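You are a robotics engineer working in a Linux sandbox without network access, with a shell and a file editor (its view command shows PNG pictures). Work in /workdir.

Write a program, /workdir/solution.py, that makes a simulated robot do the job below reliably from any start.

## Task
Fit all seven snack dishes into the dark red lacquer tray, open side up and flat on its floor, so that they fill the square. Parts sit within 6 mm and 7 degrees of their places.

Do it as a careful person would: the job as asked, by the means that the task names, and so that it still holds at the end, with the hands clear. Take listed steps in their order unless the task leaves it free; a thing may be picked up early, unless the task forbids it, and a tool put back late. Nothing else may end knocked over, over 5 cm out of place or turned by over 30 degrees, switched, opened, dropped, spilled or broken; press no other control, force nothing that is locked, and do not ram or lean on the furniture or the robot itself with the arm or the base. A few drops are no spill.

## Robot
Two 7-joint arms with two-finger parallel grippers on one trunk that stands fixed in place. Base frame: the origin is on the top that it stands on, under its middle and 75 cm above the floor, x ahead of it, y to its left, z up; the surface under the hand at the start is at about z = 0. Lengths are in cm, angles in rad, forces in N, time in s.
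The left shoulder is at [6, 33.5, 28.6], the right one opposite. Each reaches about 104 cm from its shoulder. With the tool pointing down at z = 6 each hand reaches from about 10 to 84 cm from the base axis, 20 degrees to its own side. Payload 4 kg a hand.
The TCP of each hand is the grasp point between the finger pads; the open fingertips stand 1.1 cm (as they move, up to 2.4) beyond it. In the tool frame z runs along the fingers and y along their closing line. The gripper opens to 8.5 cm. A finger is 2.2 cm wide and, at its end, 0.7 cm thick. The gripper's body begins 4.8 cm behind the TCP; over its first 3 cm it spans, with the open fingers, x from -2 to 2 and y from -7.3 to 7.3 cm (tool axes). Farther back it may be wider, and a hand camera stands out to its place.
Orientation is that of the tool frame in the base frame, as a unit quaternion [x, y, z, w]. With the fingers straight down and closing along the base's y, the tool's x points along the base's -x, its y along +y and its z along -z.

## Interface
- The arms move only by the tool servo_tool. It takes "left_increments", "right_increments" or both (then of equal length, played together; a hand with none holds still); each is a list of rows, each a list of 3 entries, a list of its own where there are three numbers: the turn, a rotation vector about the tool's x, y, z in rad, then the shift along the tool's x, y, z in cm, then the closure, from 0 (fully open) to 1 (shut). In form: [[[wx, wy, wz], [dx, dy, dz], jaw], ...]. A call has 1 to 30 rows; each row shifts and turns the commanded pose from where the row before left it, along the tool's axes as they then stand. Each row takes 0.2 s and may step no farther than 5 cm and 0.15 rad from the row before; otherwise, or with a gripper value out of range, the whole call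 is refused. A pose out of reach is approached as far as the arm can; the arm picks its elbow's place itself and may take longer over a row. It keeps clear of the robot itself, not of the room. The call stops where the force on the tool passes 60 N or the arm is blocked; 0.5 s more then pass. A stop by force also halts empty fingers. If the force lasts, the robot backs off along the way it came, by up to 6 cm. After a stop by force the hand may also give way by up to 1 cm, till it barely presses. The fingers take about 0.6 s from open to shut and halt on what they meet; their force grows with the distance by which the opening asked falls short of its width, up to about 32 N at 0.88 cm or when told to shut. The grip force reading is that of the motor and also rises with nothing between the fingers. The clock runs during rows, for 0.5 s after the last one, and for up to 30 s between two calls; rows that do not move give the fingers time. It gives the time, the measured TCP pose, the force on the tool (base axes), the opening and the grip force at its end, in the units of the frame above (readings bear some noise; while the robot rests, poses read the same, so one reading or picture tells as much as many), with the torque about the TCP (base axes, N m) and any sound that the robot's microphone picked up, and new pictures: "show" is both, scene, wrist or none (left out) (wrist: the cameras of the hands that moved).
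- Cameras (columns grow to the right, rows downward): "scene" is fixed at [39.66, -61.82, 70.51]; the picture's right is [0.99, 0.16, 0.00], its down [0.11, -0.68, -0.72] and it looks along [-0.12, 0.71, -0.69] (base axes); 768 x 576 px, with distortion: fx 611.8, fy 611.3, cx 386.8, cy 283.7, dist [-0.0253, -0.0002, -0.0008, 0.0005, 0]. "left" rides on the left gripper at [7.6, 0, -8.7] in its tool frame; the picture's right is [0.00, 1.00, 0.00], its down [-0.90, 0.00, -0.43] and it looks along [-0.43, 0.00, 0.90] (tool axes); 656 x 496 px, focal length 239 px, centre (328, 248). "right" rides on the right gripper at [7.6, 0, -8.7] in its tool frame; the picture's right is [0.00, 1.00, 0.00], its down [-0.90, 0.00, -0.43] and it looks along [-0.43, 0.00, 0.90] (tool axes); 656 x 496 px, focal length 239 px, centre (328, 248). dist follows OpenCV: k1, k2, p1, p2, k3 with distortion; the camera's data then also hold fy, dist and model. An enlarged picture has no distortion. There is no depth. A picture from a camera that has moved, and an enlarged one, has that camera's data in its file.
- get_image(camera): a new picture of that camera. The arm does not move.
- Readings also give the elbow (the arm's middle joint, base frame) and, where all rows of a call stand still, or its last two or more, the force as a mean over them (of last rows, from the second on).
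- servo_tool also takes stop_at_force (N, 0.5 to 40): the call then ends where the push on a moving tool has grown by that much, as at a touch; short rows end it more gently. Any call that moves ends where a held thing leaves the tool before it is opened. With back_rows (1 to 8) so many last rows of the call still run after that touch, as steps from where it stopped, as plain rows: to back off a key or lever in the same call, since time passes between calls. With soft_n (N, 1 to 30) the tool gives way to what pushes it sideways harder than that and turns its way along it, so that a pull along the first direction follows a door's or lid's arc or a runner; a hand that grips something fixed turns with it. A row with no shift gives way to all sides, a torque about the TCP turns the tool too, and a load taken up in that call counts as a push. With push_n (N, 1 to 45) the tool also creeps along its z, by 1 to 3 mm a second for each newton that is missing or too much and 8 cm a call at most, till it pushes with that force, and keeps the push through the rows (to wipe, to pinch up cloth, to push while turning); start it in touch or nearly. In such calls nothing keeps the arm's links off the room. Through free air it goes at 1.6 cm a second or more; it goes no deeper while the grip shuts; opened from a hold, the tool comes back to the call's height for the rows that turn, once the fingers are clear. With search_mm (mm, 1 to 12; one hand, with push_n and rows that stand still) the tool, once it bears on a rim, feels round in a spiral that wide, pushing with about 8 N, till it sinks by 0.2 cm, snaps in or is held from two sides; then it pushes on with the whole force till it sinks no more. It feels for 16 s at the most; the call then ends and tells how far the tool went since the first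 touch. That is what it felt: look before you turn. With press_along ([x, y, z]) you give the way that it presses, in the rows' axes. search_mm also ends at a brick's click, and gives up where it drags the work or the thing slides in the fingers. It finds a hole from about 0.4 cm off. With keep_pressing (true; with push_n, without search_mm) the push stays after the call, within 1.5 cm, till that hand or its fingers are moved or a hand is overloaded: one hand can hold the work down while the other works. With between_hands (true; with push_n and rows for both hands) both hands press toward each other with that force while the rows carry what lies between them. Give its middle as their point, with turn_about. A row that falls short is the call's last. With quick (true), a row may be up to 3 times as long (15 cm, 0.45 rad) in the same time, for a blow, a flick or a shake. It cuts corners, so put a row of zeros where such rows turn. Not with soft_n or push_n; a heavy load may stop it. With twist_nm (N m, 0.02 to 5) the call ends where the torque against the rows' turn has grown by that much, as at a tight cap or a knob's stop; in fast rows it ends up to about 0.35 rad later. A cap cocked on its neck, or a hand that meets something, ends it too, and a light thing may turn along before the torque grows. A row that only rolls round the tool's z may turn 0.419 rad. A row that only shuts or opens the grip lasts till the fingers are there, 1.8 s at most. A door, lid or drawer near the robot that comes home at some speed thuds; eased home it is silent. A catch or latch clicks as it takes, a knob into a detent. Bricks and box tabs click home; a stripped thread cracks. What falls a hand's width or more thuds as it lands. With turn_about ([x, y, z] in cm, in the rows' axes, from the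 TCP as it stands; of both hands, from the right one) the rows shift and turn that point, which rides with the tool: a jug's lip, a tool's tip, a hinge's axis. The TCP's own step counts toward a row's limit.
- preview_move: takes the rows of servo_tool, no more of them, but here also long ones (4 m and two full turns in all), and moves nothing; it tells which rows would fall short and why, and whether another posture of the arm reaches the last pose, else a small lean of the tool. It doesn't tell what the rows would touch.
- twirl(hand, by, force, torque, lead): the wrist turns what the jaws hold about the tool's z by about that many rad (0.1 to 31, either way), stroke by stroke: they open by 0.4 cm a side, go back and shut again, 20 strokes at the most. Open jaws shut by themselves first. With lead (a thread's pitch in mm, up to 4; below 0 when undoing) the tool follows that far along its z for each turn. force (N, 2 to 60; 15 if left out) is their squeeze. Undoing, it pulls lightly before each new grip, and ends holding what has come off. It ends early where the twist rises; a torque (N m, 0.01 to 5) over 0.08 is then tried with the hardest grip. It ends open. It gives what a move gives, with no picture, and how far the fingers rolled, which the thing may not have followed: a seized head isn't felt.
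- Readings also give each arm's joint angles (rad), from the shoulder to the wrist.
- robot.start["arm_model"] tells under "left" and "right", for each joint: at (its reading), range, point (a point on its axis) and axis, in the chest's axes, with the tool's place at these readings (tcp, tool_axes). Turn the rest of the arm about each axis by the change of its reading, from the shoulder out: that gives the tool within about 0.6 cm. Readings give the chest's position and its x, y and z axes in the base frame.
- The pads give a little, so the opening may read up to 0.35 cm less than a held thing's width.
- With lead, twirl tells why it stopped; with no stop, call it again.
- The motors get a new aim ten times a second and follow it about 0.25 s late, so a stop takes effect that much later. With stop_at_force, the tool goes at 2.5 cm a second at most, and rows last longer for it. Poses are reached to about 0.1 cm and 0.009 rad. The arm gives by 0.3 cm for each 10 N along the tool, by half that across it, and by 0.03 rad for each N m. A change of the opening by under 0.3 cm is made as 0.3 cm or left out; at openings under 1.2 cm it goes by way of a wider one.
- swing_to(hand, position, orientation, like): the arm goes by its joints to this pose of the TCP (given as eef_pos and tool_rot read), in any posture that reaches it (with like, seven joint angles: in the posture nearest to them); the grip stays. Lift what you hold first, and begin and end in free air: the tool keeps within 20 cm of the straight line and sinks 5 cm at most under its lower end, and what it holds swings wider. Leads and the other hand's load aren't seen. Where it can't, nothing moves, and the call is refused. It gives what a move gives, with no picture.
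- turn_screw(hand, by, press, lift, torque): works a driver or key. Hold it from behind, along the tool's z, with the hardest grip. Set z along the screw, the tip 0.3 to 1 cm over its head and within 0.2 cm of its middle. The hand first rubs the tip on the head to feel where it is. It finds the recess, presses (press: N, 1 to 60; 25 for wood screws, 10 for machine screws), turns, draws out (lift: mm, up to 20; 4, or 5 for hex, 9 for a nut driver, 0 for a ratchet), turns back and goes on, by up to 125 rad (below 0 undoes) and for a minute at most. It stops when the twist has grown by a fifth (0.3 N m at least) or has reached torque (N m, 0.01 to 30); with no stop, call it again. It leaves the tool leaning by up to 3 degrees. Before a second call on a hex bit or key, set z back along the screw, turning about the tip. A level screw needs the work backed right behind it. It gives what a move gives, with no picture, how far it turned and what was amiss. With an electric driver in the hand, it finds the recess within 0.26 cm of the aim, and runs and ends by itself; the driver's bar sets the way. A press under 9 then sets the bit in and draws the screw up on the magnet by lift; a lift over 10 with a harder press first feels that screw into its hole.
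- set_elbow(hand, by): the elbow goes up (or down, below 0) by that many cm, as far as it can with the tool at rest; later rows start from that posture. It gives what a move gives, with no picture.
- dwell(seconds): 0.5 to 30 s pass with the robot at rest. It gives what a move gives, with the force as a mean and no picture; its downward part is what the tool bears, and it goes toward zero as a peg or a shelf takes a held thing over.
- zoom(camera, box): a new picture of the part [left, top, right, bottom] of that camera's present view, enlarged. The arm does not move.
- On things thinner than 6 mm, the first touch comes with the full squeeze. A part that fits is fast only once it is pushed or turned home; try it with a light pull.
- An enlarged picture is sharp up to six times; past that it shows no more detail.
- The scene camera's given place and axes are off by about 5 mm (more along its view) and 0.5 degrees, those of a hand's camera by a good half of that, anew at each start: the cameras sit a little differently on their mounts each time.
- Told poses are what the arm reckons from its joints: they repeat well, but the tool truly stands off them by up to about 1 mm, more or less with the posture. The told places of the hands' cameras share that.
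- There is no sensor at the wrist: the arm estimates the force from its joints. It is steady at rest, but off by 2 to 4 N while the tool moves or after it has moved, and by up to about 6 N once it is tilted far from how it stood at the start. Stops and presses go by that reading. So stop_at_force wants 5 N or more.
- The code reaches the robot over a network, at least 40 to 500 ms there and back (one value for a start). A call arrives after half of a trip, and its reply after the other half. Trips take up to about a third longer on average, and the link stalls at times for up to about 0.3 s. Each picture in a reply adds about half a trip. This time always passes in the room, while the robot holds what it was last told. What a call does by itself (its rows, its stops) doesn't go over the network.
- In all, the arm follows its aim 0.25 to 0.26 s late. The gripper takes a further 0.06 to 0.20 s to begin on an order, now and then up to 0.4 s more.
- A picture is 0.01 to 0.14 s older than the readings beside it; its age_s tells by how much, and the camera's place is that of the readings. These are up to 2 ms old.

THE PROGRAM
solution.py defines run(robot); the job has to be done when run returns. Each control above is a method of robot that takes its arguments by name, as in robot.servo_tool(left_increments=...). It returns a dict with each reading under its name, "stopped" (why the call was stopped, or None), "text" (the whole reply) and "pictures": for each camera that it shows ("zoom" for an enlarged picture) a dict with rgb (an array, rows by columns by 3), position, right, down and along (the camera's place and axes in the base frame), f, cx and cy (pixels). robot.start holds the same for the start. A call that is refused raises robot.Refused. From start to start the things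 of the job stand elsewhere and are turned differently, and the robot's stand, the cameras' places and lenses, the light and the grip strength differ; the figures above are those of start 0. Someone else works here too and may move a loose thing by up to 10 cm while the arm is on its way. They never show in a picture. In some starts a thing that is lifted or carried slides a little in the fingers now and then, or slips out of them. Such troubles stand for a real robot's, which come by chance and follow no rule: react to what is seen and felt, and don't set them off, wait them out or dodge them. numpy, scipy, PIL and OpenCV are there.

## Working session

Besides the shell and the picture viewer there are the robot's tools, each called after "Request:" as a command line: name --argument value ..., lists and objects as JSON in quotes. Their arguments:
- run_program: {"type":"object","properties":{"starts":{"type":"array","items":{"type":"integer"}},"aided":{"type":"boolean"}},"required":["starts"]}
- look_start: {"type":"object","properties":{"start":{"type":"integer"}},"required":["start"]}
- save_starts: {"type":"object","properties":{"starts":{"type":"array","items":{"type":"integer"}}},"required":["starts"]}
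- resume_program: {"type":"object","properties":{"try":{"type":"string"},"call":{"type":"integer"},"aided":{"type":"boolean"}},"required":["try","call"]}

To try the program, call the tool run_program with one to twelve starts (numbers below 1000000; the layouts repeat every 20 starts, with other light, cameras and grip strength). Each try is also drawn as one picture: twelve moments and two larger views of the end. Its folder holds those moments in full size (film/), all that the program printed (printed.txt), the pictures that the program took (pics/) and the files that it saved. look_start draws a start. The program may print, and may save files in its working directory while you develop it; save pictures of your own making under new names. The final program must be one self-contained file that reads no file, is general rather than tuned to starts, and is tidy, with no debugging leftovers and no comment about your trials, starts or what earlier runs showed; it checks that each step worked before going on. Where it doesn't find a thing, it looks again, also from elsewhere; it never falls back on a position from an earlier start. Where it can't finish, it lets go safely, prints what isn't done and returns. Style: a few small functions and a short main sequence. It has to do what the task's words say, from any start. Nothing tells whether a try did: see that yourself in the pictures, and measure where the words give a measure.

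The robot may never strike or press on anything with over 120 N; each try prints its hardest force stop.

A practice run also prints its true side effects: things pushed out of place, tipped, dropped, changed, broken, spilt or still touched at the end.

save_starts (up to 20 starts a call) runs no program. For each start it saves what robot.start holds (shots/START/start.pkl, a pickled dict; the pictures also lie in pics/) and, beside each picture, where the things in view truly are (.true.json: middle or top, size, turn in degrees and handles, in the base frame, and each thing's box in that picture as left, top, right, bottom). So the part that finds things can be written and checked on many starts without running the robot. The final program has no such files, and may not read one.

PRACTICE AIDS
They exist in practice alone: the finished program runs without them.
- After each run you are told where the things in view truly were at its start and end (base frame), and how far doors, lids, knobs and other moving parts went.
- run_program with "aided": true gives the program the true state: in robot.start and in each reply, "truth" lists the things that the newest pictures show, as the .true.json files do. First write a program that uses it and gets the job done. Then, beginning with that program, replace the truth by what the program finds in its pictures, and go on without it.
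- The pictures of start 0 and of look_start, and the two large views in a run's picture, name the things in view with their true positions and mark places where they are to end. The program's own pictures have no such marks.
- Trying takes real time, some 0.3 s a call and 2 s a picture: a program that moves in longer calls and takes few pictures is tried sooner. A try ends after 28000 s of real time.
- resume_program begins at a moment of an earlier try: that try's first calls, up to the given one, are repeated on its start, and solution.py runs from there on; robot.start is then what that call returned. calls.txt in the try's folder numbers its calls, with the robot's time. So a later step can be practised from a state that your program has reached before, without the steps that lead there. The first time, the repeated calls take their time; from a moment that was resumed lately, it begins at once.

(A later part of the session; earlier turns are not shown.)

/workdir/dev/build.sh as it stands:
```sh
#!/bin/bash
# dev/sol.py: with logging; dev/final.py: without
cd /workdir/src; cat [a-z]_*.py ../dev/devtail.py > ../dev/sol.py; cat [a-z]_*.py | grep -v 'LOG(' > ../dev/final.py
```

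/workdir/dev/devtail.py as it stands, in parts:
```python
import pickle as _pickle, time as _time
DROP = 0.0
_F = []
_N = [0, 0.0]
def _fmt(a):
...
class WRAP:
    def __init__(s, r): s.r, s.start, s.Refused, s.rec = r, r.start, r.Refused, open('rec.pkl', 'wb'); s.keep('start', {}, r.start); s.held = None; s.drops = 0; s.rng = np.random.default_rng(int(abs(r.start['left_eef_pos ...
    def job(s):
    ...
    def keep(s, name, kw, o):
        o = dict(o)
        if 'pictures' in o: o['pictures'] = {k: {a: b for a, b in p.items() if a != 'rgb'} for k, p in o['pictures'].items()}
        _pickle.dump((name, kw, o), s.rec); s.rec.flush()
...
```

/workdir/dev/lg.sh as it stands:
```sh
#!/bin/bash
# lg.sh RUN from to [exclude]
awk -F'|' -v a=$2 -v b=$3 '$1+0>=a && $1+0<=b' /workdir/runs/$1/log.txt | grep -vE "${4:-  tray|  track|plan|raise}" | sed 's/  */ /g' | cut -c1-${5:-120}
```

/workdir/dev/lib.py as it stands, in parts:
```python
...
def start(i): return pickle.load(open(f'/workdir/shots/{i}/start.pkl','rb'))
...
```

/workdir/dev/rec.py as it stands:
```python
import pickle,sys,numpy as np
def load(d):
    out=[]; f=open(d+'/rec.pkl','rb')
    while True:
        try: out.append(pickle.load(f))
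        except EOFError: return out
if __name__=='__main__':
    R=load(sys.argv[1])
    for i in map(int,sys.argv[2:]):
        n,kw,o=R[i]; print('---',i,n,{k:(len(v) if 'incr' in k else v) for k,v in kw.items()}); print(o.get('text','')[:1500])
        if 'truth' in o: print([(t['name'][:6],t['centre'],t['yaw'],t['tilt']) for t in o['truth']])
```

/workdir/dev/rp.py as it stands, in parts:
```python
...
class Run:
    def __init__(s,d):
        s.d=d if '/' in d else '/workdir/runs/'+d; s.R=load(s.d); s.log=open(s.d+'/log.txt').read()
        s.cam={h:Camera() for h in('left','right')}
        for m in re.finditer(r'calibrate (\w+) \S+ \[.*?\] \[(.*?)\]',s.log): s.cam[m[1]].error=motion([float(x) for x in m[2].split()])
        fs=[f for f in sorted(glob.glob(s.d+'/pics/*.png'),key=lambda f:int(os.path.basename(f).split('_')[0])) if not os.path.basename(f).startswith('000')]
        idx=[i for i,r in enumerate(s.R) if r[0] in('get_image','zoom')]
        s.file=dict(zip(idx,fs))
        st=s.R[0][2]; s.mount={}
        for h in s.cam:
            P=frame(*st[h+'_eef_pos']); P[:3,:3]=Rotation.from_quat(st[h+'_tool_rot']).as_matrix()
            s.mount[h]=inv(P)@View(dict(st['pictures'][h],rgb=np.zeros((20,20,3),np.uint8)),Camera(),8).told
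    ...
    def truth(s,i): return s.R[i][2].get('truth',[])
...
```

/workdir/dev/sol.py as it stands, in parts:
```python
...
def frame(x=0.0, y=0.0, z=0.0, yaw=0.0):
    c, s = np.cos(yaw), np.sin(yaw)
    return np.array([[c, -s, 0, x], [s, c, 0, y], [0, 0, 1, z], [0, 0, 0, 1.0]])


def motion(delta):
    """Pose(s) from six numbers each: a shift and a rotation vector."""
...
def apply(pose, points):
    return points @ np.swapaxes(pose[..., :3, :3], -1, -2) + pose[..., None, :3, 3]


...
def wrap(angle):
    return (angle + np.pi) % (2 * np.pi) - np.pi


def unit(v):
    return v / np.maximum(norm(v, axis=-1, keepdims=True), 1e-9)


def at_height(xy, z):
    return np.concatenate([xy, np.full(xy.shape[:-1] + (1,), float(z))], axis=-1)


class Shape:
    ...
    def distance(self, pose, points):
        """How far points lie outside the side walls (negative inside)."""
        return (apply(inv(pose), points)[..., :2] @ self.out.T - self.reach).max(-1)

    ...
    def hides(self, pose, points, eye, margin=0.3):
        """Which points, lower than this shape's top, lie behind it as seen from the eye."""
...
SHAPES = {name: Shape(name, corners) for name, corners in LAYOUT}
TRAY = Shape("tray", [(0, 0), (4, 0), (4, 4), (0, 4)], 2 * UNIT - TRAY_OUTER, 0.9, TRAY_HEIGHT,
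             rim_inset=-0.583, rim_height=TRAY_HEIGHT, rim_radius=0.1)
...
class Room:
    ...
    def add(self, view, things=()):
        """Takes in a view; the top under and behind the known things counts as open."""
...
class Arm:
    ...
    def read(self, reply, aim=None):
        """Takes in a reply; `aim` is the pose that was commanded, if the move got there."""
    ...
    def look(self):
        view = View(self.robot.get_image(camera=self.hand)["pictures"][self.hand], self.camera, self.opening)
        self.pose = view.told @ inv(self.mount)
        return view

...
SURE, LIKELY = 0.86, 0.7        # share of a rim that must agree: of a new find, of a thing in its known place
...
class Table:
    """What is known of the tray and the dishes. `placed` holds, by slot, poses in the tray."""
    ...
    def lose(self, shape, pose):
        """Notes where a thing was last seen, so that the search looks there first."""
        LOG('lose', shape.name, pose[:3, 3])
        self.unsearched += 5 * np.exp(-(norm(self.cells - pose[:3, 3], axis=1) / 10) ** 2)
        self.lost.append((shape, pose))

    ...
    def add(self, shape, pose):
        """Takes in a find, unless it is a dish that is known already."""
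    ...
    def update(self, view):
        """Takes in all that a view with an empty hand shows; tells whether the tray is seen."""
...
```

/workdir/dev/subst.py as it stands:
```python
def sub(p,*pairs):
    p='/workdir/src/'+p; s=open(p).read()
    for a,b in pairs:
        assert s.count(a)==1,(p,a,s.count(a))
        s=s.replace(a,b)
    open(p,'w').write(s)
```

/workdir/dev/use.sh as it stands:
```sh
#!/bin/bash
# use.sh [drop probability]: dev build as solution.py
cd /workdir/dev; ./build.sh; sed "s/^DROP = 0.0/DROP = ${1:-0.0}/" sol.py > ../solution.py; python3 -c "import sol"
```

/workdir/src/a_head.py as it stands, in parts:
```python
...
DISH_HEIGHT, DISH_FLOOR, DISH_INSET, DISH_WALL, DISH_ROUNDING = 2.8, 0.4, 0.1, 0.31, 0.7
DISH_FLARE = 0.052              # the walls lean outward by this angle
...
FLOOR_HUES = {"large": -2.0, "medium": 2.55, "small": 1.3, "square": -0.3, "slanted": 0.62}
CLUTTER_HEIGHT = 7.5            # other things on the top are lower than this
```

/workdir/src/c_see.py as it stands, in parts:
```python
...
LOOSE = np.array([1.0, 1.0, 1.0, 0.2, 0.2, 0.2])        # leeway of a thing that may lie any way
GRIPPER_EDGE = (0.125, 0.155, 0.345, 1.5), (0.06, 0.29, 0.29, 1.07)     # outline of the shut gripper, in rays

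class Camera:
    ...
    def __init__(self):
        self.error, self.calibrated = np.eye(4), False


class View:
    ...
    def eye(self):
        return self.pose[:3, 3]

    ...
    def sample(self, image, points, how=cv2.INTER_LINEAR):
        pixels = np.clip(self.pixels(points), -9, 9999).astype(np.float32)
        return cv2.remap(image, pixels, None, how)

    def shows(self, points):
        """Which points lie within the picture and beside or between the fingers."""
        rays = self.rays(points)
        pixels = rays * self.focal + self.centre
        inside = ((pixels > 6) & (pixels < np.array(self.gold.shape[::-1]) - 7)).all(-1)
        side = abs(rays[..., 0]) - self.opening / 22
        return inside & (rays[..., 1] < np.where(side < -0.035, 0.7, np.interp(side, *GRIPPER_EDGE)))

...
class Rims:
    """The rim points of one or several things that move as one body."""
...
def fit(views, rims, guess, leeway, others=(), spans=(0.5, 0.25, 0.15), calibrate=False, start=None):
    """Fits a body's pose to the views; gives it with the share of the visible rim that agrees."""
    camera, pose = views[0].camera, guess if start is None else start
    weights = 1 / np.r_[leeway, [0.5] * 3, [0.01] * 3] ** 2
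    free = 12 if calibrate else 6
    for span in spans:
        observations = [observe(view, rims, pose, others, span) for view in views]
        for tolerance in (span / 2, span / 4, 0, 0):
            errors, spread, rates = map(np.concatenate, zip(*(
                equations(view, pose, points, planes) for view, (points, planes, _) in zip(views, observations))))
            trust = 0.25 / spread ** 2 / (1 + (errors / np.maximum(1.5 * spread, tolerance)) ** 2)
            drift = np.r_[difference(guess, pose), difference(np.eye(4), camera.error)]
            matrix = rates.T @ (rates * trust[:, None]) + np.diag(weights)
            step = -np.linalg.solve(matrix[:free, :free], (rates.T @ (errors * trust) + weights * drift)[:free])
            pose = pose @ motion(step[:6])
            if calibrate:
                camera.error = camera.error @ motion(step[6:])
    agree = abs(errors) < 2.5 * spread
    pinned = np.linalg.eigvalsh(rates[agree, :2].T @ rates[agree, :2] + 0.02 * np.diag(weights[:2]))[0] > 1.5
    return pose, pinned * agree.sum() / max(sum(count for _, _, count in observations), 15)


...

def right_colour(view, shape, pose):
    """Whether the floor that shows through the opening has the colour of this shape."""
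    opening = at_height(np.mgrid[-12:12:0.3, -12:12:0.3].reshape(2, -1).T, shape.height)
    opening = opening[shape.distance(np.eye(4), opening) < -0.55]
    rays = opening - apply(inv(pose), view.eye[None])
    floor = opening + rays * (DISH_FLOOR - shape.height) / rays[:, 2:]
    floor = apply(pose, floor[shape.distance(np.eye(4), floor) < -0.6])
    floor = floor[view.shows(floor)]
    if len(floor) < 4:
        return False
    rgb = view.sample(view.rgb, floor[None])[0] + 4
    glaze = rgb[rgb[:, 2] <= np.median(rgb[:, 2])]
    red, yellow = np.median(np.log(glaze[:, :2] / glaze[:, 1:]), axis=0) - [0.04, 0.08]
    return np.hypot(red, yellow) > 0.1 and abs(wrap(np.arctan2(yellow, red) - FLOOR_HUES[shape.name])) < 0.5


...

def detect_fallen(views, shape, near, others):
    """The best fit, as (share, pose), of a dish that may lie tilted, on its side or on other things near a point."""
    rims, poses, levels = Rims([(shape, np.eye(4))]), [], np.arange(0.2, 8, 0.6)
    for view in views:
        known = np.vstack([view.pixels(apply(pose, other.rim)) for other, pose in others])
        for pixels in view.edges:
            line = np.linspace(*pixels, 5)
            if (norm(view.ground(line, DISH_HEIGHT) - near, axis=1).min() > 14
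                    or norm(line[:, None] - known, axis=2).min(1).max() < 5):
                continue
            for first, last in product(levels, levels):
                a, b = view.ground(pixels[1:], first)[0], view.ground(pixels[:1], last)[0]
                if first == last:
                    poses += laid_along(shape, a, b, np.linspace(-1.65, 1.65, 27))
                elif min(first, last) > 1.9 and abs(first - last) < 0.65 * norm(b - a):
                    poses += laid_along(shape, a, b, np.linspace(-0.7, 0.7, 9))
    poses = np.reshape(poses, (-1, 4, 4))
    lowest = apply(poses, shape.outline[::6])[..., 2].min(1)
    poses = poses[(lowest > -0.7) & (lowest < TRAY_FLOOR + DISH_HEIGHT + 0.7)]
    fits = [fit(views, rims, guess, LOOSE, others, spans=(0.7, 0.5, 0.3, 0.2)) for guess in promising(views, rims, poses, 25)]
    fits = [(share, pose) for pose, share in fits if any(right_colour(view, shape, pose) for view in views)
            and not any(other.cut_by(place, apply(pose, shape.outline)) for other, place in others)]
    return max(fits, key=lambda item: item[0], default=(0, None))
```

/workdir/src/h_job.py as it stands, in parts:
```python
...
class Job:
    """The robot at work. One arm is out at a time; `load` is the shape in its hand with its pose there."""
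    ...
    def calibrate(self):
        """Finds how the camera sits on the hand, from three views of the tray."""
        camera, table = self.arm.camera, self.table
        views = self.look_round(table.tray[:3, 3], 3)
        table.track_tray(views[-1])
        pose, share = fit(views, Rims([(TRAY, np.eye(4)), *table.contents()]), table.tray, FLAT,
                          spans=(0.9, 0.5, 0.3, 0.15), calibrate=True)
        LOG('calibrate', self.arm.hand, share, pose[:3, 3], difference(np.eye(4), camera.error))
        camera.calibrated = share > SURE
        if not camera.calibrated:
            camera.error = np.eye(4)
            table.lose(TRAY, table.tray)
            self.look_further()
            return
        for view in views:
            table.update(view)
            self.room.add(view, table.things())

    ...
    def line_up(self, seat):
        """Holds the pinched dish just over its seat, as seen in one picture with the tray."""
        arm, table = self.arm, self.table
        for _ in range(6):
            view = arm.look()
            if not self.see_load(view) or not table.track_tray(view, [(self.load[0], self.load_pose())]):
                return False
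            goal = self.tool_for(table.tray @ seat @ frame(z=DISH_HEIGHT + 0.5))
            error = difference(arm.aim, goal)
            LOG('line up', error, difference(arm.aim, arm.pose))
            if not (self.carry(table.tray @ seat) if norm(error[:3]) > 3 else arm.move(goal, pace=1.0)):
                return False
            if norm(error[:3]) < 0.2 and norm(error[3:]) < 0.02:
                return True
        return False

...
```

View /workdir/dev/m.png

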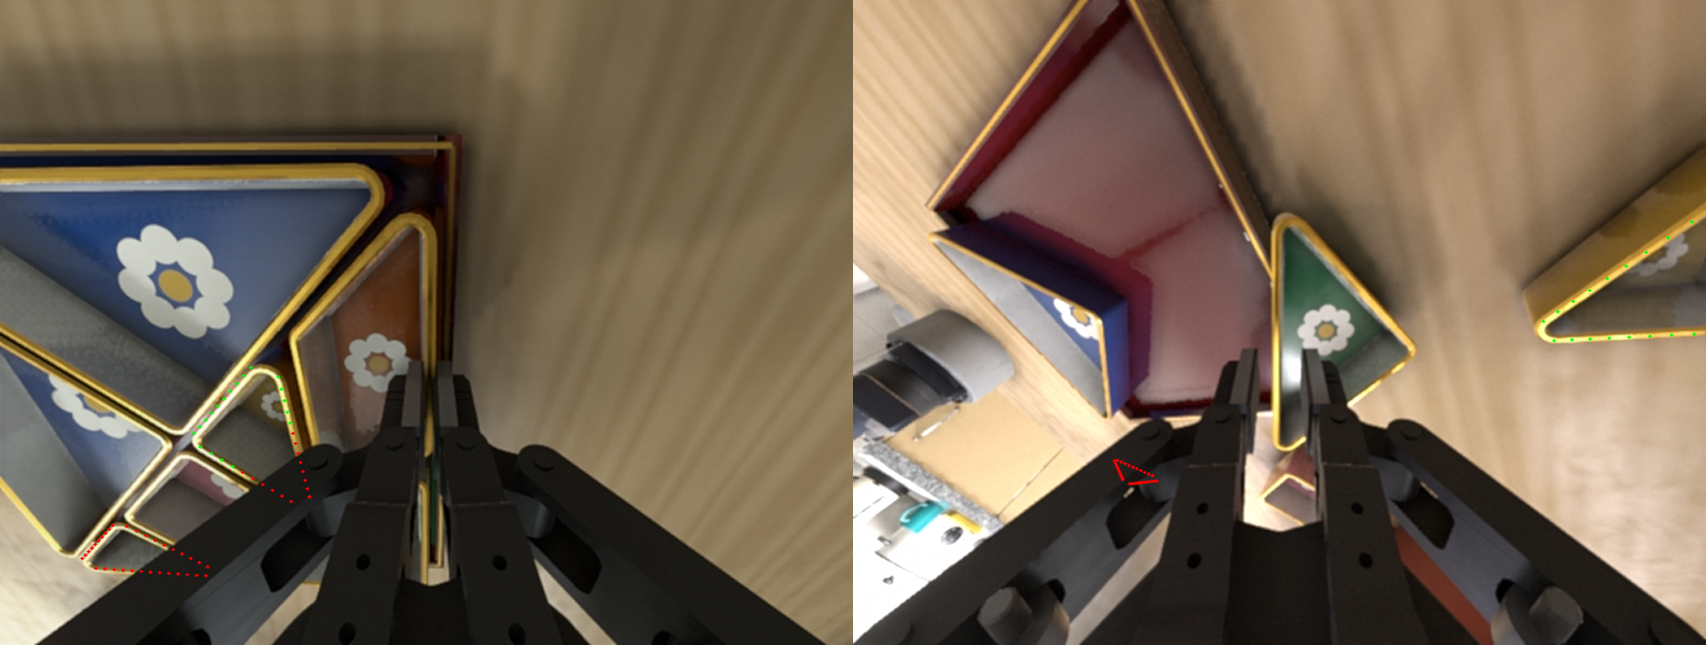

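```bash
cd /workdir/dev; python3 - <<'E'
from subst import sub
sub('c_see.py',
("    return pose, pinned * agree.sum() / max(sum(count for _, _, count in observations), 15)\n",
 "    return pose, (1 if pinned else 0.58) * agree.sum() / max(sum(count for _, _, count in observations), 15)\n"))
sub('h_job.py',
("""        for _ in range(6):
            view = arm.look()""","""        for slack in np.linspace(1, 2, 6):
            view = arm.look()"""),
("norm(error[:3]) < 0.2 and norm(error[3:]) < 0.02","norm(error[:3]) < 0.2 * slack and norm(error[3:]) < 0.02 * slack"))
E
./build.sh; cat f1.py | head -20; grep -nE "DROP|lose|fallen" ../runs/010_start10/log.txt | cut -c1-120 | head -20; tail -3 ../runs/010_start10/calls.txt | cut -c1-200
```

```text
from rp import *
import time
np.set_printoptions(precision=2,suppress=True,linewidth=200)
r=Run('010_start10')
for end in (223,241,256,283):
    I=[i for i in r.file if i<=end][-(2 if end==223 else 3):]
    V=[r.view(i) for i in I]
    oth=[truepose(t) for t in r.truth(end) if ('dish' in t['name'] or 'tray' in t['name']) and t['tilt']<1]
    t=time.time(); s,p=detect_fallen(V,SHAPES['slanted'],np.array([30.8,6,4.7]),oth)
    print(I,[v.eye for v in V],s,None if p is None else (p[:3,3],p[:3,2]),time.time()-t)
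97:82|140 DROP injected after row 4 11
98:85|145 lose small [ 15.917 -19.006   4.658]
126:104|175 DROP injected after row 1 2
127:107|180 lose small [ 12.741 -11.479   4.029]
172:142|234 DROP injected after row 4 5
173:145|239 lose slanted [38.314 20.063  4.577]
195:168|272 DROP injected after row 1 2
196:171|278 lose small [22.189 -3.164  4.038]
247:214|352 DROP injected after row 6 10
248:217|358 lose slanted [30.849  6.022  4.686]
251:223|367 fallen slanted 0 None
281:241|407 fallen slanted 0 None
312:256|441 fallen slanted 0 None
345:283|500 fallen slanted 0.880 [[ 0.052 -0.985 -0.166 21.492]
282 499.5 s servo_tool
283 499.8 s get_image
284 509.4 s servo_tool
```

```bash
cd /workdir/dev; python3 - <<'E'
p='devtail.py'; s=open(p).read()
s=s.replace("""    def __init__(s, r): s.r, s.start, s.Refused, s.rec = r, r.start, r.Refused, open('rec.pkl', 'wb'); s.keep('start', {}, r.start);""",
"""    def restart(s, r):
        if not r.start.get('time', 0): return r.start
        st = dict(_pickle.load(open('/workdir/runs/' + RESUME + '/rec.pkl', 'rb'))[2]); Z = [0, 0, 0]
        now = r.dwell(seconds=.5)
        for h in sorted(('left', 'right'), key=lambda h: now[h + '_eef_pos'][2]):
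            r.servo_tool(**{h + '_increments': [[Z, [0, 0, -3 * (now[h + '_eef_pos'][2] < 12)], .79]] * 3})
            r.swing_to(hand=h, position=st[h + '_eef_pos'], orientation=st[h + '_tool_rot'], like=st[h + '_joint angles'])
        st.update(r.servo_tool(left_increments=[[Z, Z, 0]], right_increments=[[Z, Z, 0]]))
        st['pictures'] = {h: r.get_image(camera=h)['pictures'][h] for h in ('left', 'right')}
        return st
    def __init__(s, r): s.r, s.start, s.Refused, s.rec = r, s.restart(r), r.Refused, open('rec.pkl', 'wb'); s.keep('start', {}, s.start);""")
s=s.replace("r.start['left_eef_pos'][0] * 100 + r.start['pictures']","s.start['left_eef_pos'][0] * 100 + s.start['pictures']")
s=s.replace("DROP = 0.0\n","DROP = 0.0\nRESUME = '010_start10'\n")
open(p,'w').write(s)
E
./use.sh 0.0; sed -n 212,222p ../runs/010_start10/calls.txt
```

```text
212 350.6 s servo_tool
213 352.4 s servo_tool
214 352.7 s get_image
215 356.1 s servo_tool
216 357.3 s servo_tool
217 358.3 s servo_tool
218 359.5 s servo_tool
219 361.6 s servo_tool
220 362.8 s servo_tool
221 363.1 s get_image
222 366.7 s servo_tool
```

Request:
resume_program --try "010_start10" --call 221 --aided true

```text
start 10: the program ran to its end; ended at 761 s after 215 calls; force stops 0; side effects: none; picture: runs/014_start10/film.png
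truly, at the start (base frame, cm): lacquer tray middle [18.7, -3.0, 0.9], turned -94.0 degrees; large triangular dish middle [20.4, 18.1, 1.4], turned -6.0 degrees; large triangular dish middle [22.8, 34.3, 1.4], turned 178.0 degrees; small triangular dish middle [17.4, -24.0, 1.4], turned 69.0 degrees; square dish middle [29.1, -20.8, 1.4], turned -83.0 degrees; small triangular dish middle [42.5, -24.6, 1.4], turned 102.0 degrees; slanted dish middle [38.3, 20.2, 1.4], turned -86.0 degrees; medium triangular dish middle [41.8, -1.4, 1.4], turned 118.0 degrees
truly, at the end (base frame, cm): lacquer tray middle [18.7, -3.0, 0.9], turned -94.0 degrees; large triangular dish middle [19.2, 2.6, 2.1], turned 176.0 degrees; large triangular dish middle [13.3, -2.5, 2.1], turned -94.0 degrees; small triangular dish middle [12.9, -10.6, 2.1], turned -5.0 degrees; square dish middle [18.5, -8.4, 2.1], turned -49.0 degrees; small triangular dish middle [21.4, -3.2, 2.1], turned 87.0 degrees; slanted dish middle [34.0, 6.2, 2.4], turned -90.0 degrees; medium triangular dish middle [26.0, -11.3, 2.1], turned -138.0 degrees; red hot pot middle [25.7, -40.5, 3.2], turned 0.0 degrees
Not done: 0 of 7 dishes sit in the tray; not found: large, large, medium, small, small, square, slanted.
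```

```bash
cd /workdir/dev; ./lg.sh 014_start10 0 60 "raise" 160 | head -70
```

```text
0|0 tray detect [(0.59), (0.59)]
1|389 tray detect [(0.58), (0.58)]
5|398 search ['large', 'large', 'medium', 'small', 'small', 'square', 'slanted'] 0 [47. 15. 24.] -0.000
7|401 tray detect [(0.66), (0.66)]
7|401 search ['large', 'large', 'medium', 'small', 'small', 'square', 'slanted'] 0 [ 46. -16.732 24. ] -1.047
9|404 tray detect [(0.56), (0.56)]
9|404 search ['large', 'large', 'medium', 'small', 'small', 'square', 'slanted'] 0 [13. 15. 24.] 3.142
12|410 tray detect [(0.83), (0.83)]
18|421 tray 0.643 [ 0.142 0.752 -0.154 -0.022 0. 0.008]
18|421 tray detect [(0.91), (0.91)]
18|421 calibrate right 0.659 [18.653 -2.865 0.003] [-0.146 0.021 0.267 0.004 0.009 0.005]
18|421 lose tray [18.603 -2.939 0. ]
18|421 search ['large', 'large', 'medium', 'small', 'small', 'square', 'slanted'] 0 [16. -6.732 24. ] -1.047
20|425 tray 0.828 [ 0.379 -0.059 -0.388 -0.012 0.011 -0.002]
26|435 tray 0.633 [-0.188 0.203 0.412 0.014 0.008 0.009]
26|435 tray detect [(0.88), (0.88)]
26|435 calibrate right 0.756 [18.776 -2.906 0.003] [ 0.154 -0.457 0.044 -0.004 0.001 -0. ]
26|435 lose tray [18.766 -2.553 0. ]
26|435 search ['large', 'large', 'medium', 'small', 'small', 'square', 'slanted'] 0 [14. -6.732 24. ] -2.094
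29|440 tray 0.900 [-0.036 -0.374 -0.084 0.003 -0.004 0.005]
35|452 tray 0.795 [ 0.266 -0.169 -0.009 -0.024 0.007 0.006]
35|452 calibrate right 0.776 [18.808 -2.944 0.003] [ 0.116 -0.439 0.056 -0.003 0.002 0.001]
35|452 lose tray [18.957 -3.11 0. ]
35|452 search ['large', 'large', 'medium', 'small', 'small', 'square', 'slanted'] 0 [26. -6.732 24. ] -1.047
37|454 tray 0.929 [-0.521 -0.013 -0.098 0.011 -0.002 -0.012]
44|467 tray 0.727 [ 0.324 0.062 0.207 0.003 -0. 0.005]
44|467 calibrate right 0.752 [18.786 -2.91 0.002] [ 0.199 -0.353 0.06 -0.001 -0.001 -0.002]
44|467 lose tray [18.763 -3.053 0. ]
44|467 search ['large', 'large', 'medium', 'small', 'small', 'square', 'slanted'] 0 [14. -6.732 24. ] -2.094
47|473 tray 0.933 [-0.088 0.159 -0.12 0.003 -0.006 0. ]
54|487 tray 0.765 [ 0.296 -0.19 -0.01 -0.023 0.006 0.007]
54|487 calibrate right 0.796 [18.826 -2.939 0.002] [ 0.127 -0.406 0.069 -0.001 0.001 -0. ]
54|487 lose tray [18.969 -3.098 0. ]
54|487 search ['large', 'large', 'medium', 'small', 'small', 'square', 'slanted'] 0 [26. -6.732 24. ] -1.047
56|490 tray 0.929 [-0.521 0.004 -0.12 0.011 -0.003 -0.013]
```

```bash
cd /workdir/dev; cat >> devtail.py <<'E'

_init = Job.__init__
def _seeded(self, robot):
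    _init(self, robot)
    if not robot.r.start.get('time', 0): return
    import re
    log = open('/workdir/runs/' + RESUME + '/log.txt').read()
    for arm in self.arms:
        for m in re.finditer(r'calibrate %s \S+ \[.*?\] \[(.*?)\]' % arm.hand, log):
            arm.camera.error, arm.camera.calibrated = motion([float(x) for x in m[1].split()]), True
    def truepose(t):
        k = t['name'].split()[0]; sh = TRAY if k == 'lacquer' else SHAPES[k]
        P = frame(yaw=-np.arctan2(*sh.along[0][::-1])); o = apply(P, sh.outline); mid = (o.max(0) + o.min(0)) / 2
        return sh, frame(*t['centre'][:2], t['centre'][2] - sh.height / 2, np.radians(t['yaw'])) @ frame(*-mid) @ P
    T = [t for t in robot.get_image(camera='scene')['truth'] if 'dish' in t['name'] or 'tray' in t['name']]
    tray = [truepose(t)[1] for t in T if 'tray' in t['name']][0]; tables = []
    for q in range(4):
        tb = Table(); tb.tray = tray @ frame(yaw=q * np.pi / 2); tables.append(tb)
        for t in T:
            if 'dish' in t['name']:
                if t['tilt'] < 1: tb.add(*truepose(t))
                else: tb.lose(truepose(t)[0], frame(*t['centre']))
    self.table = max(tables, key=lambda tb: len(tb.placed))
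Job.__init__ = _seeded
E
python3 - <<'E'
from subst import sub
sub('c_see.py',("        self.error, self.calibrated = np.eye(4), False\n","        self.error, self.calibrated, self.tries = np.eye(4), False, 0\n"))
sub('h_job.py',("        camera.calibrated = share > SURE\n","        camera.calibrated, camera.tries = share > max(SURE - 0.05 * camera.tries, LIKELY), camera.tries + 1\n"))
E
./use.sh 0.0
```

```text
(no output)
```

Request:
resume_program --try "010_start10" --call 221 --aided true

```text
start 10: the program ran to its end; ended at 1047 s after 237 calls; force stops 0; side effects: none; picture: runs/015_start10/film.png
truly, at the start (base frame, cm): lacquer tray middle [18.7, -3.0, 0.9], turned -94.0 degrees; large triangular dish middle [20.4, 18.1, 1.4], turned -6.0 degrees; large triangular dish middle [22.8, 34.3, 1.4], turned 178.0 degrees; small triangular dish middle [17.4, -24.0, 1.4], turned 69.0 degrees; square dish middle [29.1, -20.8, 1.4], turned -83.0 degrees; small triangular dish middle [42.5, -24.6, 1.4], turned 102.0 degrees; slanted dish middle [38.3, 20.2, 1.4], turned -86.0 degrees; medium triangular dish middle [41.8, -1.4, 1.4], turned 118.0 degrees
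truly, at the end (base frame, cm): lacquer tray middle [18.7, -3.0, 0.9], turned -94.0 degrees; large triangular dish middle [19.1, 2.6, 2.1], turned 176.0 degrees; large triangular dish middle [13.3, -2.5, 2.1], turned -94.0 degrees; small triangular dish middle [12.9, -10.6, 2.1], turned -5.0 degrees; square dish middle [18.5, -8.4, 2.1], turned -49.0 degrees; small triangular dish middle [21.4, -3.2, 2.1], turned 87.0 degrees; slanted dish middle [34.0, 6.2, 2.4], turned -90.0 degrees; medium triangular dish middle [26.0, -11.3, 2.1], turned -138.0 degrees
Not done: 6 of 7 dishes sit in the tray; not found: slanted.
```

```bash
cd /workdir/dev; ./lg.sh 015_start10 0 90 "raise|  tray|  track" 160 | head -50; cat > k4.py <<'E'
from rp import *
r=Run('015_start10'); r.cam=Run('010_start10').cam
print(list(r.file.items())[:12]); print([(i,x[0]) for i,x in enumerate(r.R[:12])])
E
python3 k4.py
```

```text
6|398 found large [19.309 4.164 0.7 ] -1.641 1.000
6|398 found large [11.736 -2.391 0.7 ] -0.070 1.000
6|398 found small [ 12.839 -11.298 0.7 ] 3.054 1.000
6|398 found square [18.5 -8.4 0.7] -0.070 1.000
6|398 found small [22.1 -3.237 0.7 ] -1.623 1.000
6|398 lose slanted [34. 6.2 2.4]
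6|398 found medium [ 25.291 -10.512 0.7 ] -1.623 1.000
6|398 found large [19.309 4.164 0.7 ] -1.641 1.000
6|398 found large [11.736 -2.391 0.7 ] -0.070 1.000
6|398 found small [ 12.839 -11.298 0.7 ] 3.054 1.000
6|398 found square [18.5 -8.4 0.7] -0.070 1.000
6|398 found small [22.1 -3.237 0.7 ] -1.623 1.000
6|398 lose slanted [34. 6.2 2.4]
6|398 found medium [ 25.291 -10.512 0.7 ] -1.623 1.000
6|398 found large [19.309 4.164 0.7 ] -1.641 1.000
6|398 found large [11.736 -2.391 0.7 ] -0.070 1.000
6|398 found small [ 12.839 -11.298 0.7 ] 3.054 1.000
6|398 found square [18.5 -8.4 0.7] -0.070 1.000
6|398 found small [22.1 -3.237 0.7 ] -1.623 1.000
6|398 lose slanted [34. 6.2 2.4]
6|398 found medium [ 25.291 -10.512 0.7 ] -1.623 1.000
6|398 found large [19.309 4.164 0.7 ] -1.641 1.000
6|398 found large [11.736 -2.391 0.7 ] -0.070 1.000
6|398 found small [ 12.839 -11.298 0.7 ] 3.054 1.000
6|398 found square [18.5 -8.4 0.7] -0.070 1.000
6|398 found small [22.1 -3.237 0.7 ] -1.623 1.000
6|398 lose slanted [34. 6.2 2.4]
6|398 found medium [ 25.291 -10.512 0.7 ] -1.623 1.000
10|405 fallen slanted 0.663 [[ 0.061 -0.972 -0.226 27.829]
 [ 0.997 0.05 0.055 0.19 ]
 [-0.042 -0.229 0.973 3.489]
 [ 0. 0. 0. 1. ]]
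21|435 fallen slanted 0.421 [[ 0.215 -0.845 -0.489 27.525]
 [ 0.845 -0.091 0.528 -0.638]
 [-0.49 -0.527 0.694 3.998]
 [ 0. 0. 0. 1. ]]
21|435 search ['slanted'] 0 [ 7. 15. 24.] -0.000
26|475 search ['slanted'] 0 [ 26. -26.732 24. ] -1.047
28|479 search ['slanted'] 0 [26. 23.268 24. ] -1.047
30|483 search ['slanted'] 0 [ 7. -15. 24.] -0.000
37|498 fallen slanted 0 None
49|528 fallen slanted 0 None
49|528 search ['slanted'] 0 [ 44. -13.268 24. ] 2.094
55|570 search ['slanted'] 0 [44. 13.268 24. ] -2.094
58|576 search ['slanted'] 0 [ 7. 15. 24.] -0.000
62|584 search ['slanted'] 0 [ 4. -16.732 24. ] -2.094
70|601 fallen slanted 0 None
70|601 take out 1 [-7.109 0.472 0.7 ]
70|601 plan [(1.4)] [('large', 1, 'r', (1.4))]
70|601 transfer large 1 right 50 1.410 False
[(6, '/workdir/runs/015_start10/pics/261_right.png'), (8, '/workdir/runs/015_start10/pics/269_left.png'), (10, '/workdir/runs/015_start10/pics/270_right.png'), (14, '/workdir/runs/015_start10/pics/276_scene.png'), (16, '/workdir/runs/015_start10/pics/278_right.png'), (19, '/workdir/runs/015_start10/pics/280_right.png'), (21, '/workdir/runs/015_start10/pics/285_right.png'), (26, '/workdir/runs/015_start10/pics/287_right.png'), (28, '/workdir/runs/015_start10/pics/290_right.png'), (30, '/workdir/runs/015_start10/pics/292_right.png'), (32, '/workdir/runs/015_start10/pics/298_right.png'), (34, '/workdir/runs/015_start10/pics/300_right.png')]
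[(0, 'start'), (1, 'servo_tool'), (2, 'servo_tool'), (3, 'swing_to'), (4, 'swing_to'), (5, 'swing_to'), (6, 'get_image'), (7, 'servo_tool'), (8, 'get_image'), (9, 'servo_tool'), (10, 'get_image'), (11, 'servo_tool')]
```

```bash
cd /workdir/dev; sed -i 's/s.file=dict(zip(idx,fs))/s.file=dict(zip(idx,fs[-len(idx):] if "scene" in " ".join(fs) else fs))/' rp.py; cat > k4.py <<'E'
from rp import *
r=Run('015_start10'); r.cam=Run('010_start10').cam
print([t for t in r.truth(6) if 'slant' in t['name']])
I=[i for i in r.file if 6<i<=21]; print(I)
ims=[cv2.imread(r.file[i])[:400] for i in I]
cv2.imwrite('m.png',np.vstack([np.hstack(ims[:3]),np.hstack(ims[3:6])]))
E
python3 k4.py
```

```text
[{'name': 'slanted dish', 'centre': [34.0, 6.2, 2.4], 'size': [13.0, 5.0, 2.8], 'yaw': -90.0, 'tilt': 87, 'foot_top_z': [-0.2, 5.0]}]
[8, 10, 14, 16, 19, 21]
```

View /workdir/dev/m.png

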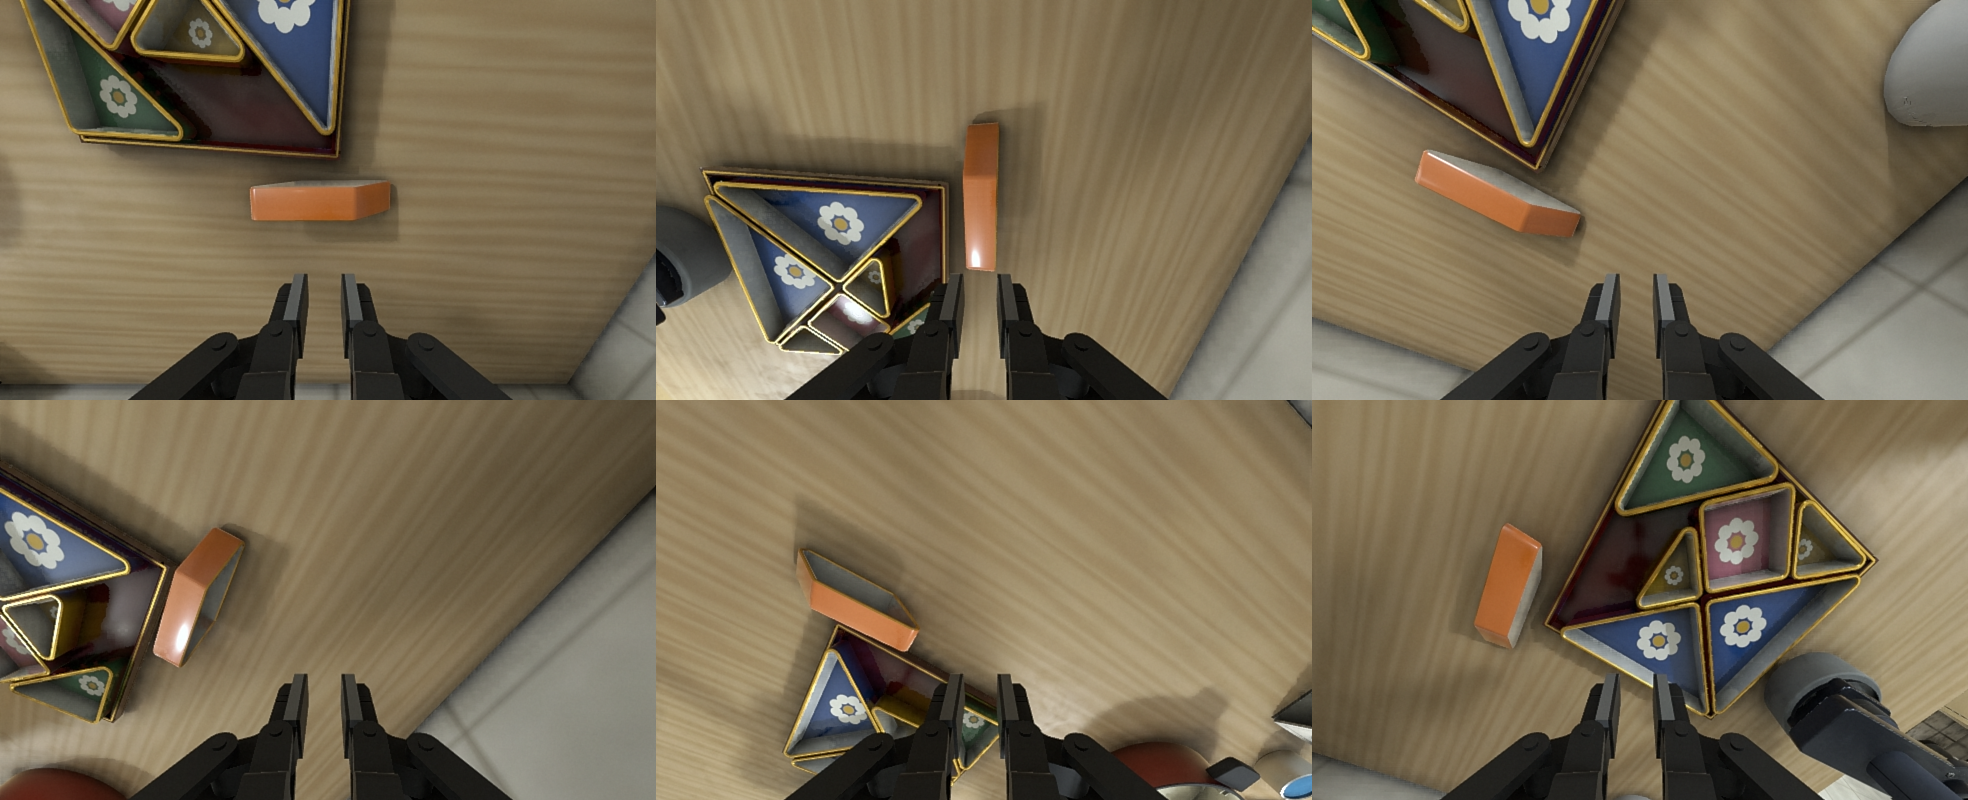

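```bash
cd /workdir/dev; cat > k5.py <<'E'
from rp import *
import time
np.set_printoptions(precision=2,suppress=True,linewidth=200)
r=Run('015_start10'); r.cam=Run('010_start10').cam
sh=SHAPES['slanted']
oth=[truepose(t) for t in r.truth(6) if ('dish' in t['name'] or 'tray' in t['name']) and t['tilt']<1]
sol.right_colour=lambda *a:True
for end in (21,49,70):
    I=[i for i in r.file if i<=end][-4:]; V=[r.view(i) for i in I]
    t=time.time(); s,p=detect_fallen(V,sh,np.array([34,6,2.4]),oth)
    print(I,[v.eye for v in V],s,None if p is None else (p[:3,3],p[:3,2]),time.time()-t)
    if p is not None: print([fit([v],Rims([(sh,np.eye(4))]),p,LOOSE/10,oth)[1] for v in V])
E
python3 k5.py
```

```text
[14, 16, 19, 21] [array([23.07, 14.01, 24.5 ]), array([41.8 , 17.13, 24.5 ]), array([44.99, -1.56, 24.52]), array([26.28, -4.7 , 24.46])] 0.6204819277108434 (array([22.43,  3.72,  0.71]), array([-0.  , -0.01,  1.  ])) 21.838723182678223
[np.float64(0.7878787878787878), np.float64(0.6666666666666666), np.float64(0.6), np.float64(0.5)]
[41, 43, 46, 49] [array([26.26, -4.75, 24.49]), array([45.  , -1.57, 24.46]), array([41.71, 17.18, 24.42]), array([23.06, 14.01, 24.47])] 0.6181818181818182 (array([22.43,  3.72,  0.69]), array([-0.01, -0.01,  1.  ])) 22.874074697494507
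[np.float64(0.5), np.float64(0.5652173913043478), np.float64(0.6842105263157895), np.float64(0.7878787878787878)]
[62, 65, 67, 70] [array([-0.59, 15.24, 32.44]), array([  8.04, -10.18,  32.45]), array([38.99,  8.92, 24.48]), array([36.68,  1.3 , 24.48])] 0 None 9.318534135818481
```

```bash
cd /workdir/dev; cat > k6.py <<'E'
from rp import *
import sys
np.set_printoptions(precision=2,suppress=True,linewidth=200)
S=defaultdict(list)
for d in '013_start1 013_start18 013_start4 013_start16 013_start2 013_start19 012_start11 012_start12 012_start14 012_start15 009_start0 009_start3 009_start6 009_start17 010_start7 010_start8 010_start9 010_start10'.split():
    r=Run(d); Q=defaultdict(list)
    for i in list(r.file)[3:40:2]:
        v=r.view(i)
        TT=[(truepose(t),t) for t in r.truth(i) if 'dish' in t['name']]
        tint=np.log((v.rgb[...,:2]+4)/(v.rgb[...,1:]+4))
        for (sh,P),t in TT:
            if t['tilt']>0 or P[2,3]>.3: continue
            pts=apply(P,sh.rim*[1,1,.55]); o=np.cross(unit(v.eye-pts),sh.tangents@P[:3,:3].T)[:,2]
            m=(o>.3)&v.shows(pts)&(norm(pts-v.eye,axis=1)<35)
            for x,u in TT:
                if u is not t: m&=~x[0].hides(x[1],pts,v.eye)
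            if m.any(): Q[sh.name]+=list(v.sample(tint,pts[m][None])[0])
        Q['wood'].append(np.median(tint[:250].reshape(-1,2),0))
    print(d,' '.join(f"{k}:{np.median(Q[k],0)}" for k in ['wood']+list(SHAPES) if Q[k]))
r=Run('015_start10'); v=r.view(8); print(np.log((v.rgb[205,300,:2]+4)/(v.rgb[205,300,1:]+4)))
E
python3 k6.py
```

```text
013_start1 wood:[0.2  0.32] large:[-0.08 -0.3 ] medium:[-0.18  0.46] small:[0.27 0.65] square:[0.48 0.18] slanted:[0.57 0.77]
013_start18 wood:[0.15 0.27] large:[-0.07 -0.3 ] small:[0.25 0.57] square:[0.42 0.14] slanted:[0.6  0.83]
013_start4 wood:[0.14 0.26] large:[0.07 0.  ] medium:[-0.16  0.48] small:[0.24 0.9 ] square:[0.48 0.08]
013_start16 wood:[0.14 0.25] large:[-0.09 -0.31] medium:[-0.17  0.4 ] small:[0.19 0.59] square:[0.34 0.16] slanted:[0.48 0.59]
013_start2 wood:[0.15 0.3 ] large:[0.14 0.16] medium:[-0.16  0.49] small:[0.24 0.72] square:[0.38 0.22]
013_start19 wood:[0.17 0.28] large:[-0.   -0.13] small:[0.24 0.82] square:[0.37 0.18] slanted:[0.4  0.51]
012_start11 wood:[0.15 0.3 ] large:[0.09 0.04] medium:[0.1 0.5] square:[0.48 0.13] slanted:[0.57 0.8 ]
012_start12 wood:[0.18 0.29] large:[ 0.07 -0.02] medium:[0.12 0.44] small:[0.27 0.81] square:[0.48 0.16] slanted:[0.42 0.56]
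012_start14 wood:[0.17 0.24] large:[0.19 0.29] small:[0.29 0.75] square:[0.41 0.19] slanted:[0.44 0.46]
012_start15 wood:[0.18 0.27] large:[ 0.08 -0.09] medium:[-0.24  0.44] small:[0.28 0.72] square:[0.49 0.12] slanted:[0.55 0.68]
009_start0 wood:[0.19 0.33] large:[0.15 0.08] small:[0.28 0.71] square:[0.47 0.23] slanted:[0.61 0.85]
009_start3 wood:[0.18 0.29] large:[-0.08 -0.34] small:[0.28 0.74] square:[0.39 0.2 ] slanted:[0.52 0.65]
009_start6 wood:[0.18 0.28] large:[0.12 0.03] small:[0.28 0.81] square:[0.45 0.15] slanted:[0.48 0.57]
009_start17 wood:[0.22 0.29] large:[0.18 0.25] medium:[-0.21  0.49] small:[0.33 0.94] square:[0.47 0.19]
010_start7 wood:[0.21 0.3 ] large:[0.16 0.04] small:[0.28 0.87] square:[0.43 0.18] slanted:[0.57 0.68]
010_start8 wood:[0.18 0.29] large:[-0.12 -0.36] small:[0.28 0.97] square:[0.5  0.11] slanted:[0.47 0.56]
010_start9 wood:[0.19 0.34] large:[ 0.05 -0.06] small:[0.28 0.79] square:[0.43 0.25] slanted:[0.38 0.52]
010_start10 wood:[0.16 0.26] large:[-0.05 -0.29] small:[0.23 0.92] square:[0.4  0.16] slanted:[0.47 0.61]
[0.5  0.57]
```

```bash
cd /workdir/dev; python3 - <<'E'
from subst import sub
sub('c_see.py',
('''def right_colour(view, shape, pose):''','''def tint_of(rgb):
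    """How red and how yellow colours are, whatever their brightness."""
    return np.log((rgb[..., :2] + 4) / (rgb[..., 1:] + 4)) - [0.04, 0.08]


def has_hue(tint, shape):
    hue = np.arctan2(tint[..., 1], tint[..., 0])
    return (norm(tint, axis=-1) > 0.1) & (abs(wrap(hue - HUES[shape.name])) < 0.5)


def right_colour(view, shape, pose):'''),
('''    rgb = view.sample(view.rgb, floor[None])[0] + 4
    glaze = rgb[rgb[:, 2] <= np.median(rgb[:, 2])]
    red, yellow = np.median(np.log(glaze[:, :2] / glaze[:, 1:]), axis=0) - [0.04, 0.08]
    return np.hypot(red, yellow) > 0.1 and abs(wrap(np.arctan2(yellow, red) - FLOOR_HUES[shape.name])) < 0.5
''','''    rgb = view.sample(view.rgb, floor[None])[0]
    return has_hue(np.median(tint_of(rgb[rgb[:, 2] <= np.median(rgb[:, 2])]), axis=0), shape)
'''),
('''def detect_fallen(views, shape, near, others):
    """The best fit, as (share, pose), of a dish that may lie tilted, on its side or on other things near a point."""
''','''def detect_tilted(views, shape, near, others):
    """The best fit, as (share, pose), of a dish that may lie tilted or on other things near a point."""
'''),
("np.linspace(-1.65, 1.65, 27)","np.linspace(-1.15, 1.15, 19)"),
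('''    return max(fits, key=lambda item: item[0], default=(0, None))
''','''    return max(fits, key=lambda item: item[0], default=(0, None))


def detect_toppled(views, shape, near, others):
    """The best fit, as (share, pose), of a dish that stands on one of its walls near a point.

    Its walls must show their colour, which ends at its underside, and its open side must show the rim.
    """
    rim, out = shape.rim[::3], np.cross(shape.tangents[::3], [0, 0, 1])
    rings = [rim] + [at_height(rim[:, :2], height) + 0.1 * out for height in (-0.5, 0.5, 2.2)]
    glazes = []
    for view in views:
        tint = tint_of(view.rgb)
        glaze = has_hue(tint, shape) & (norm(tint - WOOD_TINT, axis=-1) > 0.25)
        glazes.append(cv2.GaussianBlur(glaze.astype(np.float32), (0, 0), 2))

    def agreement(poses):
        edge, beyond, low, high = (apply(poses, ring) for ring in rings)
        total = count = 0
        for view, glaze in zip(views, glazes):
            sight = unit(view.eye - edge) @ poses[:, :3, :3] * view.shows(edge)[..., None]
            walls, opening = (sight * out).sum(-1) > 0.4, sight[..., 2] > 0.15
            colour = np.minimum(view.sample(glaze, low), view.sample(glaze, high)) - view.sample(glaze, beyond)
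            total += (walls * colour + 0.5 * opening * view.sample(view.ridge, edge)).sum(1)
            count += (walls + 0.5 * opening).sum(1)
        return total / np.maximum(count, 0.25 * len(rim) * len(views))

    spots = at_height(np.mgrid[-12:12.1:0.8, -12:12.1:0.8].reshape(2, -1).T + near[:2], 0)
    spots = spots[np.min([other.distance(pose, spots) for other, pose in others if other is not TRAY], 0, initial=9) > 0.5]
    spots = motion(np.c_[spots, 0 * spots])
    nudges, found = motion([[x, y, z, 0, 0, yaw / 6] for x, y, z, yaw in product((0, -1, 1), repeat=4)]), []
    ...
'''))
sub('a_head.py',("FLOOR_HUES","HUES"),("CLUTTER_HEIGHT = 7.5 ","WOOD_TINT = 0.14, 0.21\nCLUTTER_HEIGHT = 7.5 "))
sub('h_job.py',("detect_fallen","detect_tilted"))
p='../src/c_see.py'; s=open(p).read(); a=s.index("    spots = motion(np.c_[spots, 0 * spots])")
s=s[:a]+'''    spots, found = motion(np.c_[spots, 0 * spots]), []
    for along, normal, reach in zip(shape.along, shape.out, shape.reach):
        wall = frame(*normal * (reach - 0.07), DISH_HEIGHT / 2, np.arctan2(*along[::-1]))
        rest = motion([0, 0, 0, np.pi / 2 - DISH_FLARE, 0, 0]) @ inv(wall)
        for yaw in np.arange(24) * np.pi / 12:
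            poses = spots @ frame(yaw=yaw)
            for size in (0.5, 0.25, 0.12):
                poses = poses[agreement(poses @ rest).argmax()] @ motion(size * NUDGES)
            shares = agreement(poses @ rest)
            found.append((shares.max(), poses[shares.argmax()] @ rest))
    return max(found, key=lambda item: item[0])
'''
s=s.replace("GRIPPER_EDGE =","NUDGES = np.array([[x, y, z / 2, 0, 0, yaw / 5] for x, y, z, yaw in product((0, -1, 1), repeat=4)])\nGRIPPER_EDGE =")
open(p,'w').write(s)
E
./build.sh; cat > k5.py <<'E'
from rp import *
import time
np.set_printoptions(precision=2,suppress=True,linewidth=200)
r=Run('015_start10'); r.cam=Run('010_start10').cam
sh=SHAPES['slanted']
oth=[truepose(t) for t in r.truth(6) if ('dish' in t['name'] or 'tray' in t['name']) and t['tilt']<1]
for end,n in ((10,2),(21,4),(37,2),(49,4),(70,4)):
    I=[i for i in r.file if i<=end][-n:]; V=[r.view(i) for i in I]
    t=time.time(); s,p=detect_toppled(V,sh,np.array([31,6,2.4]),oth)
    print(I,s,p[:3,3],p[:3,2],time.time()-t,[round(detect_toppled(V,o,np.array([31,6,2.4]),oth)[0],2) for o in SHAPES.values() if end==21])
E
python3 k5.py
```

```text
[8, 10] 0.7749248641356968 [32.8   6.43  2.04] [1.   0.05 0.05] 0.9707350730895996 []
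[14, 16, 19, 21] 0.6926870679380954 [32.68  6.37  2.29] [ 1.   -0.    0.05] 1.9003856182098389 [np.float64(0.38), np.float64(0.39), np.float64(0.47), np.float64(0.37), np.float64(0.69)]
[34, 37] 0.7092692969599739 [32.81  6.42  2.29] [1.   0.05 0.05] 1.0290753841400146 []
[41, 43, 46, 49] 0.6867958946571558 [32.68  6.13  2.41] [ 1.   -0.    0.05] 1.8762872219085693 []
[62, 65, 67, 70] 0.6732739371867865 [35.33  4.59  3.36] [-1.   -0.05  0.05] 1.83193039894104 []
```

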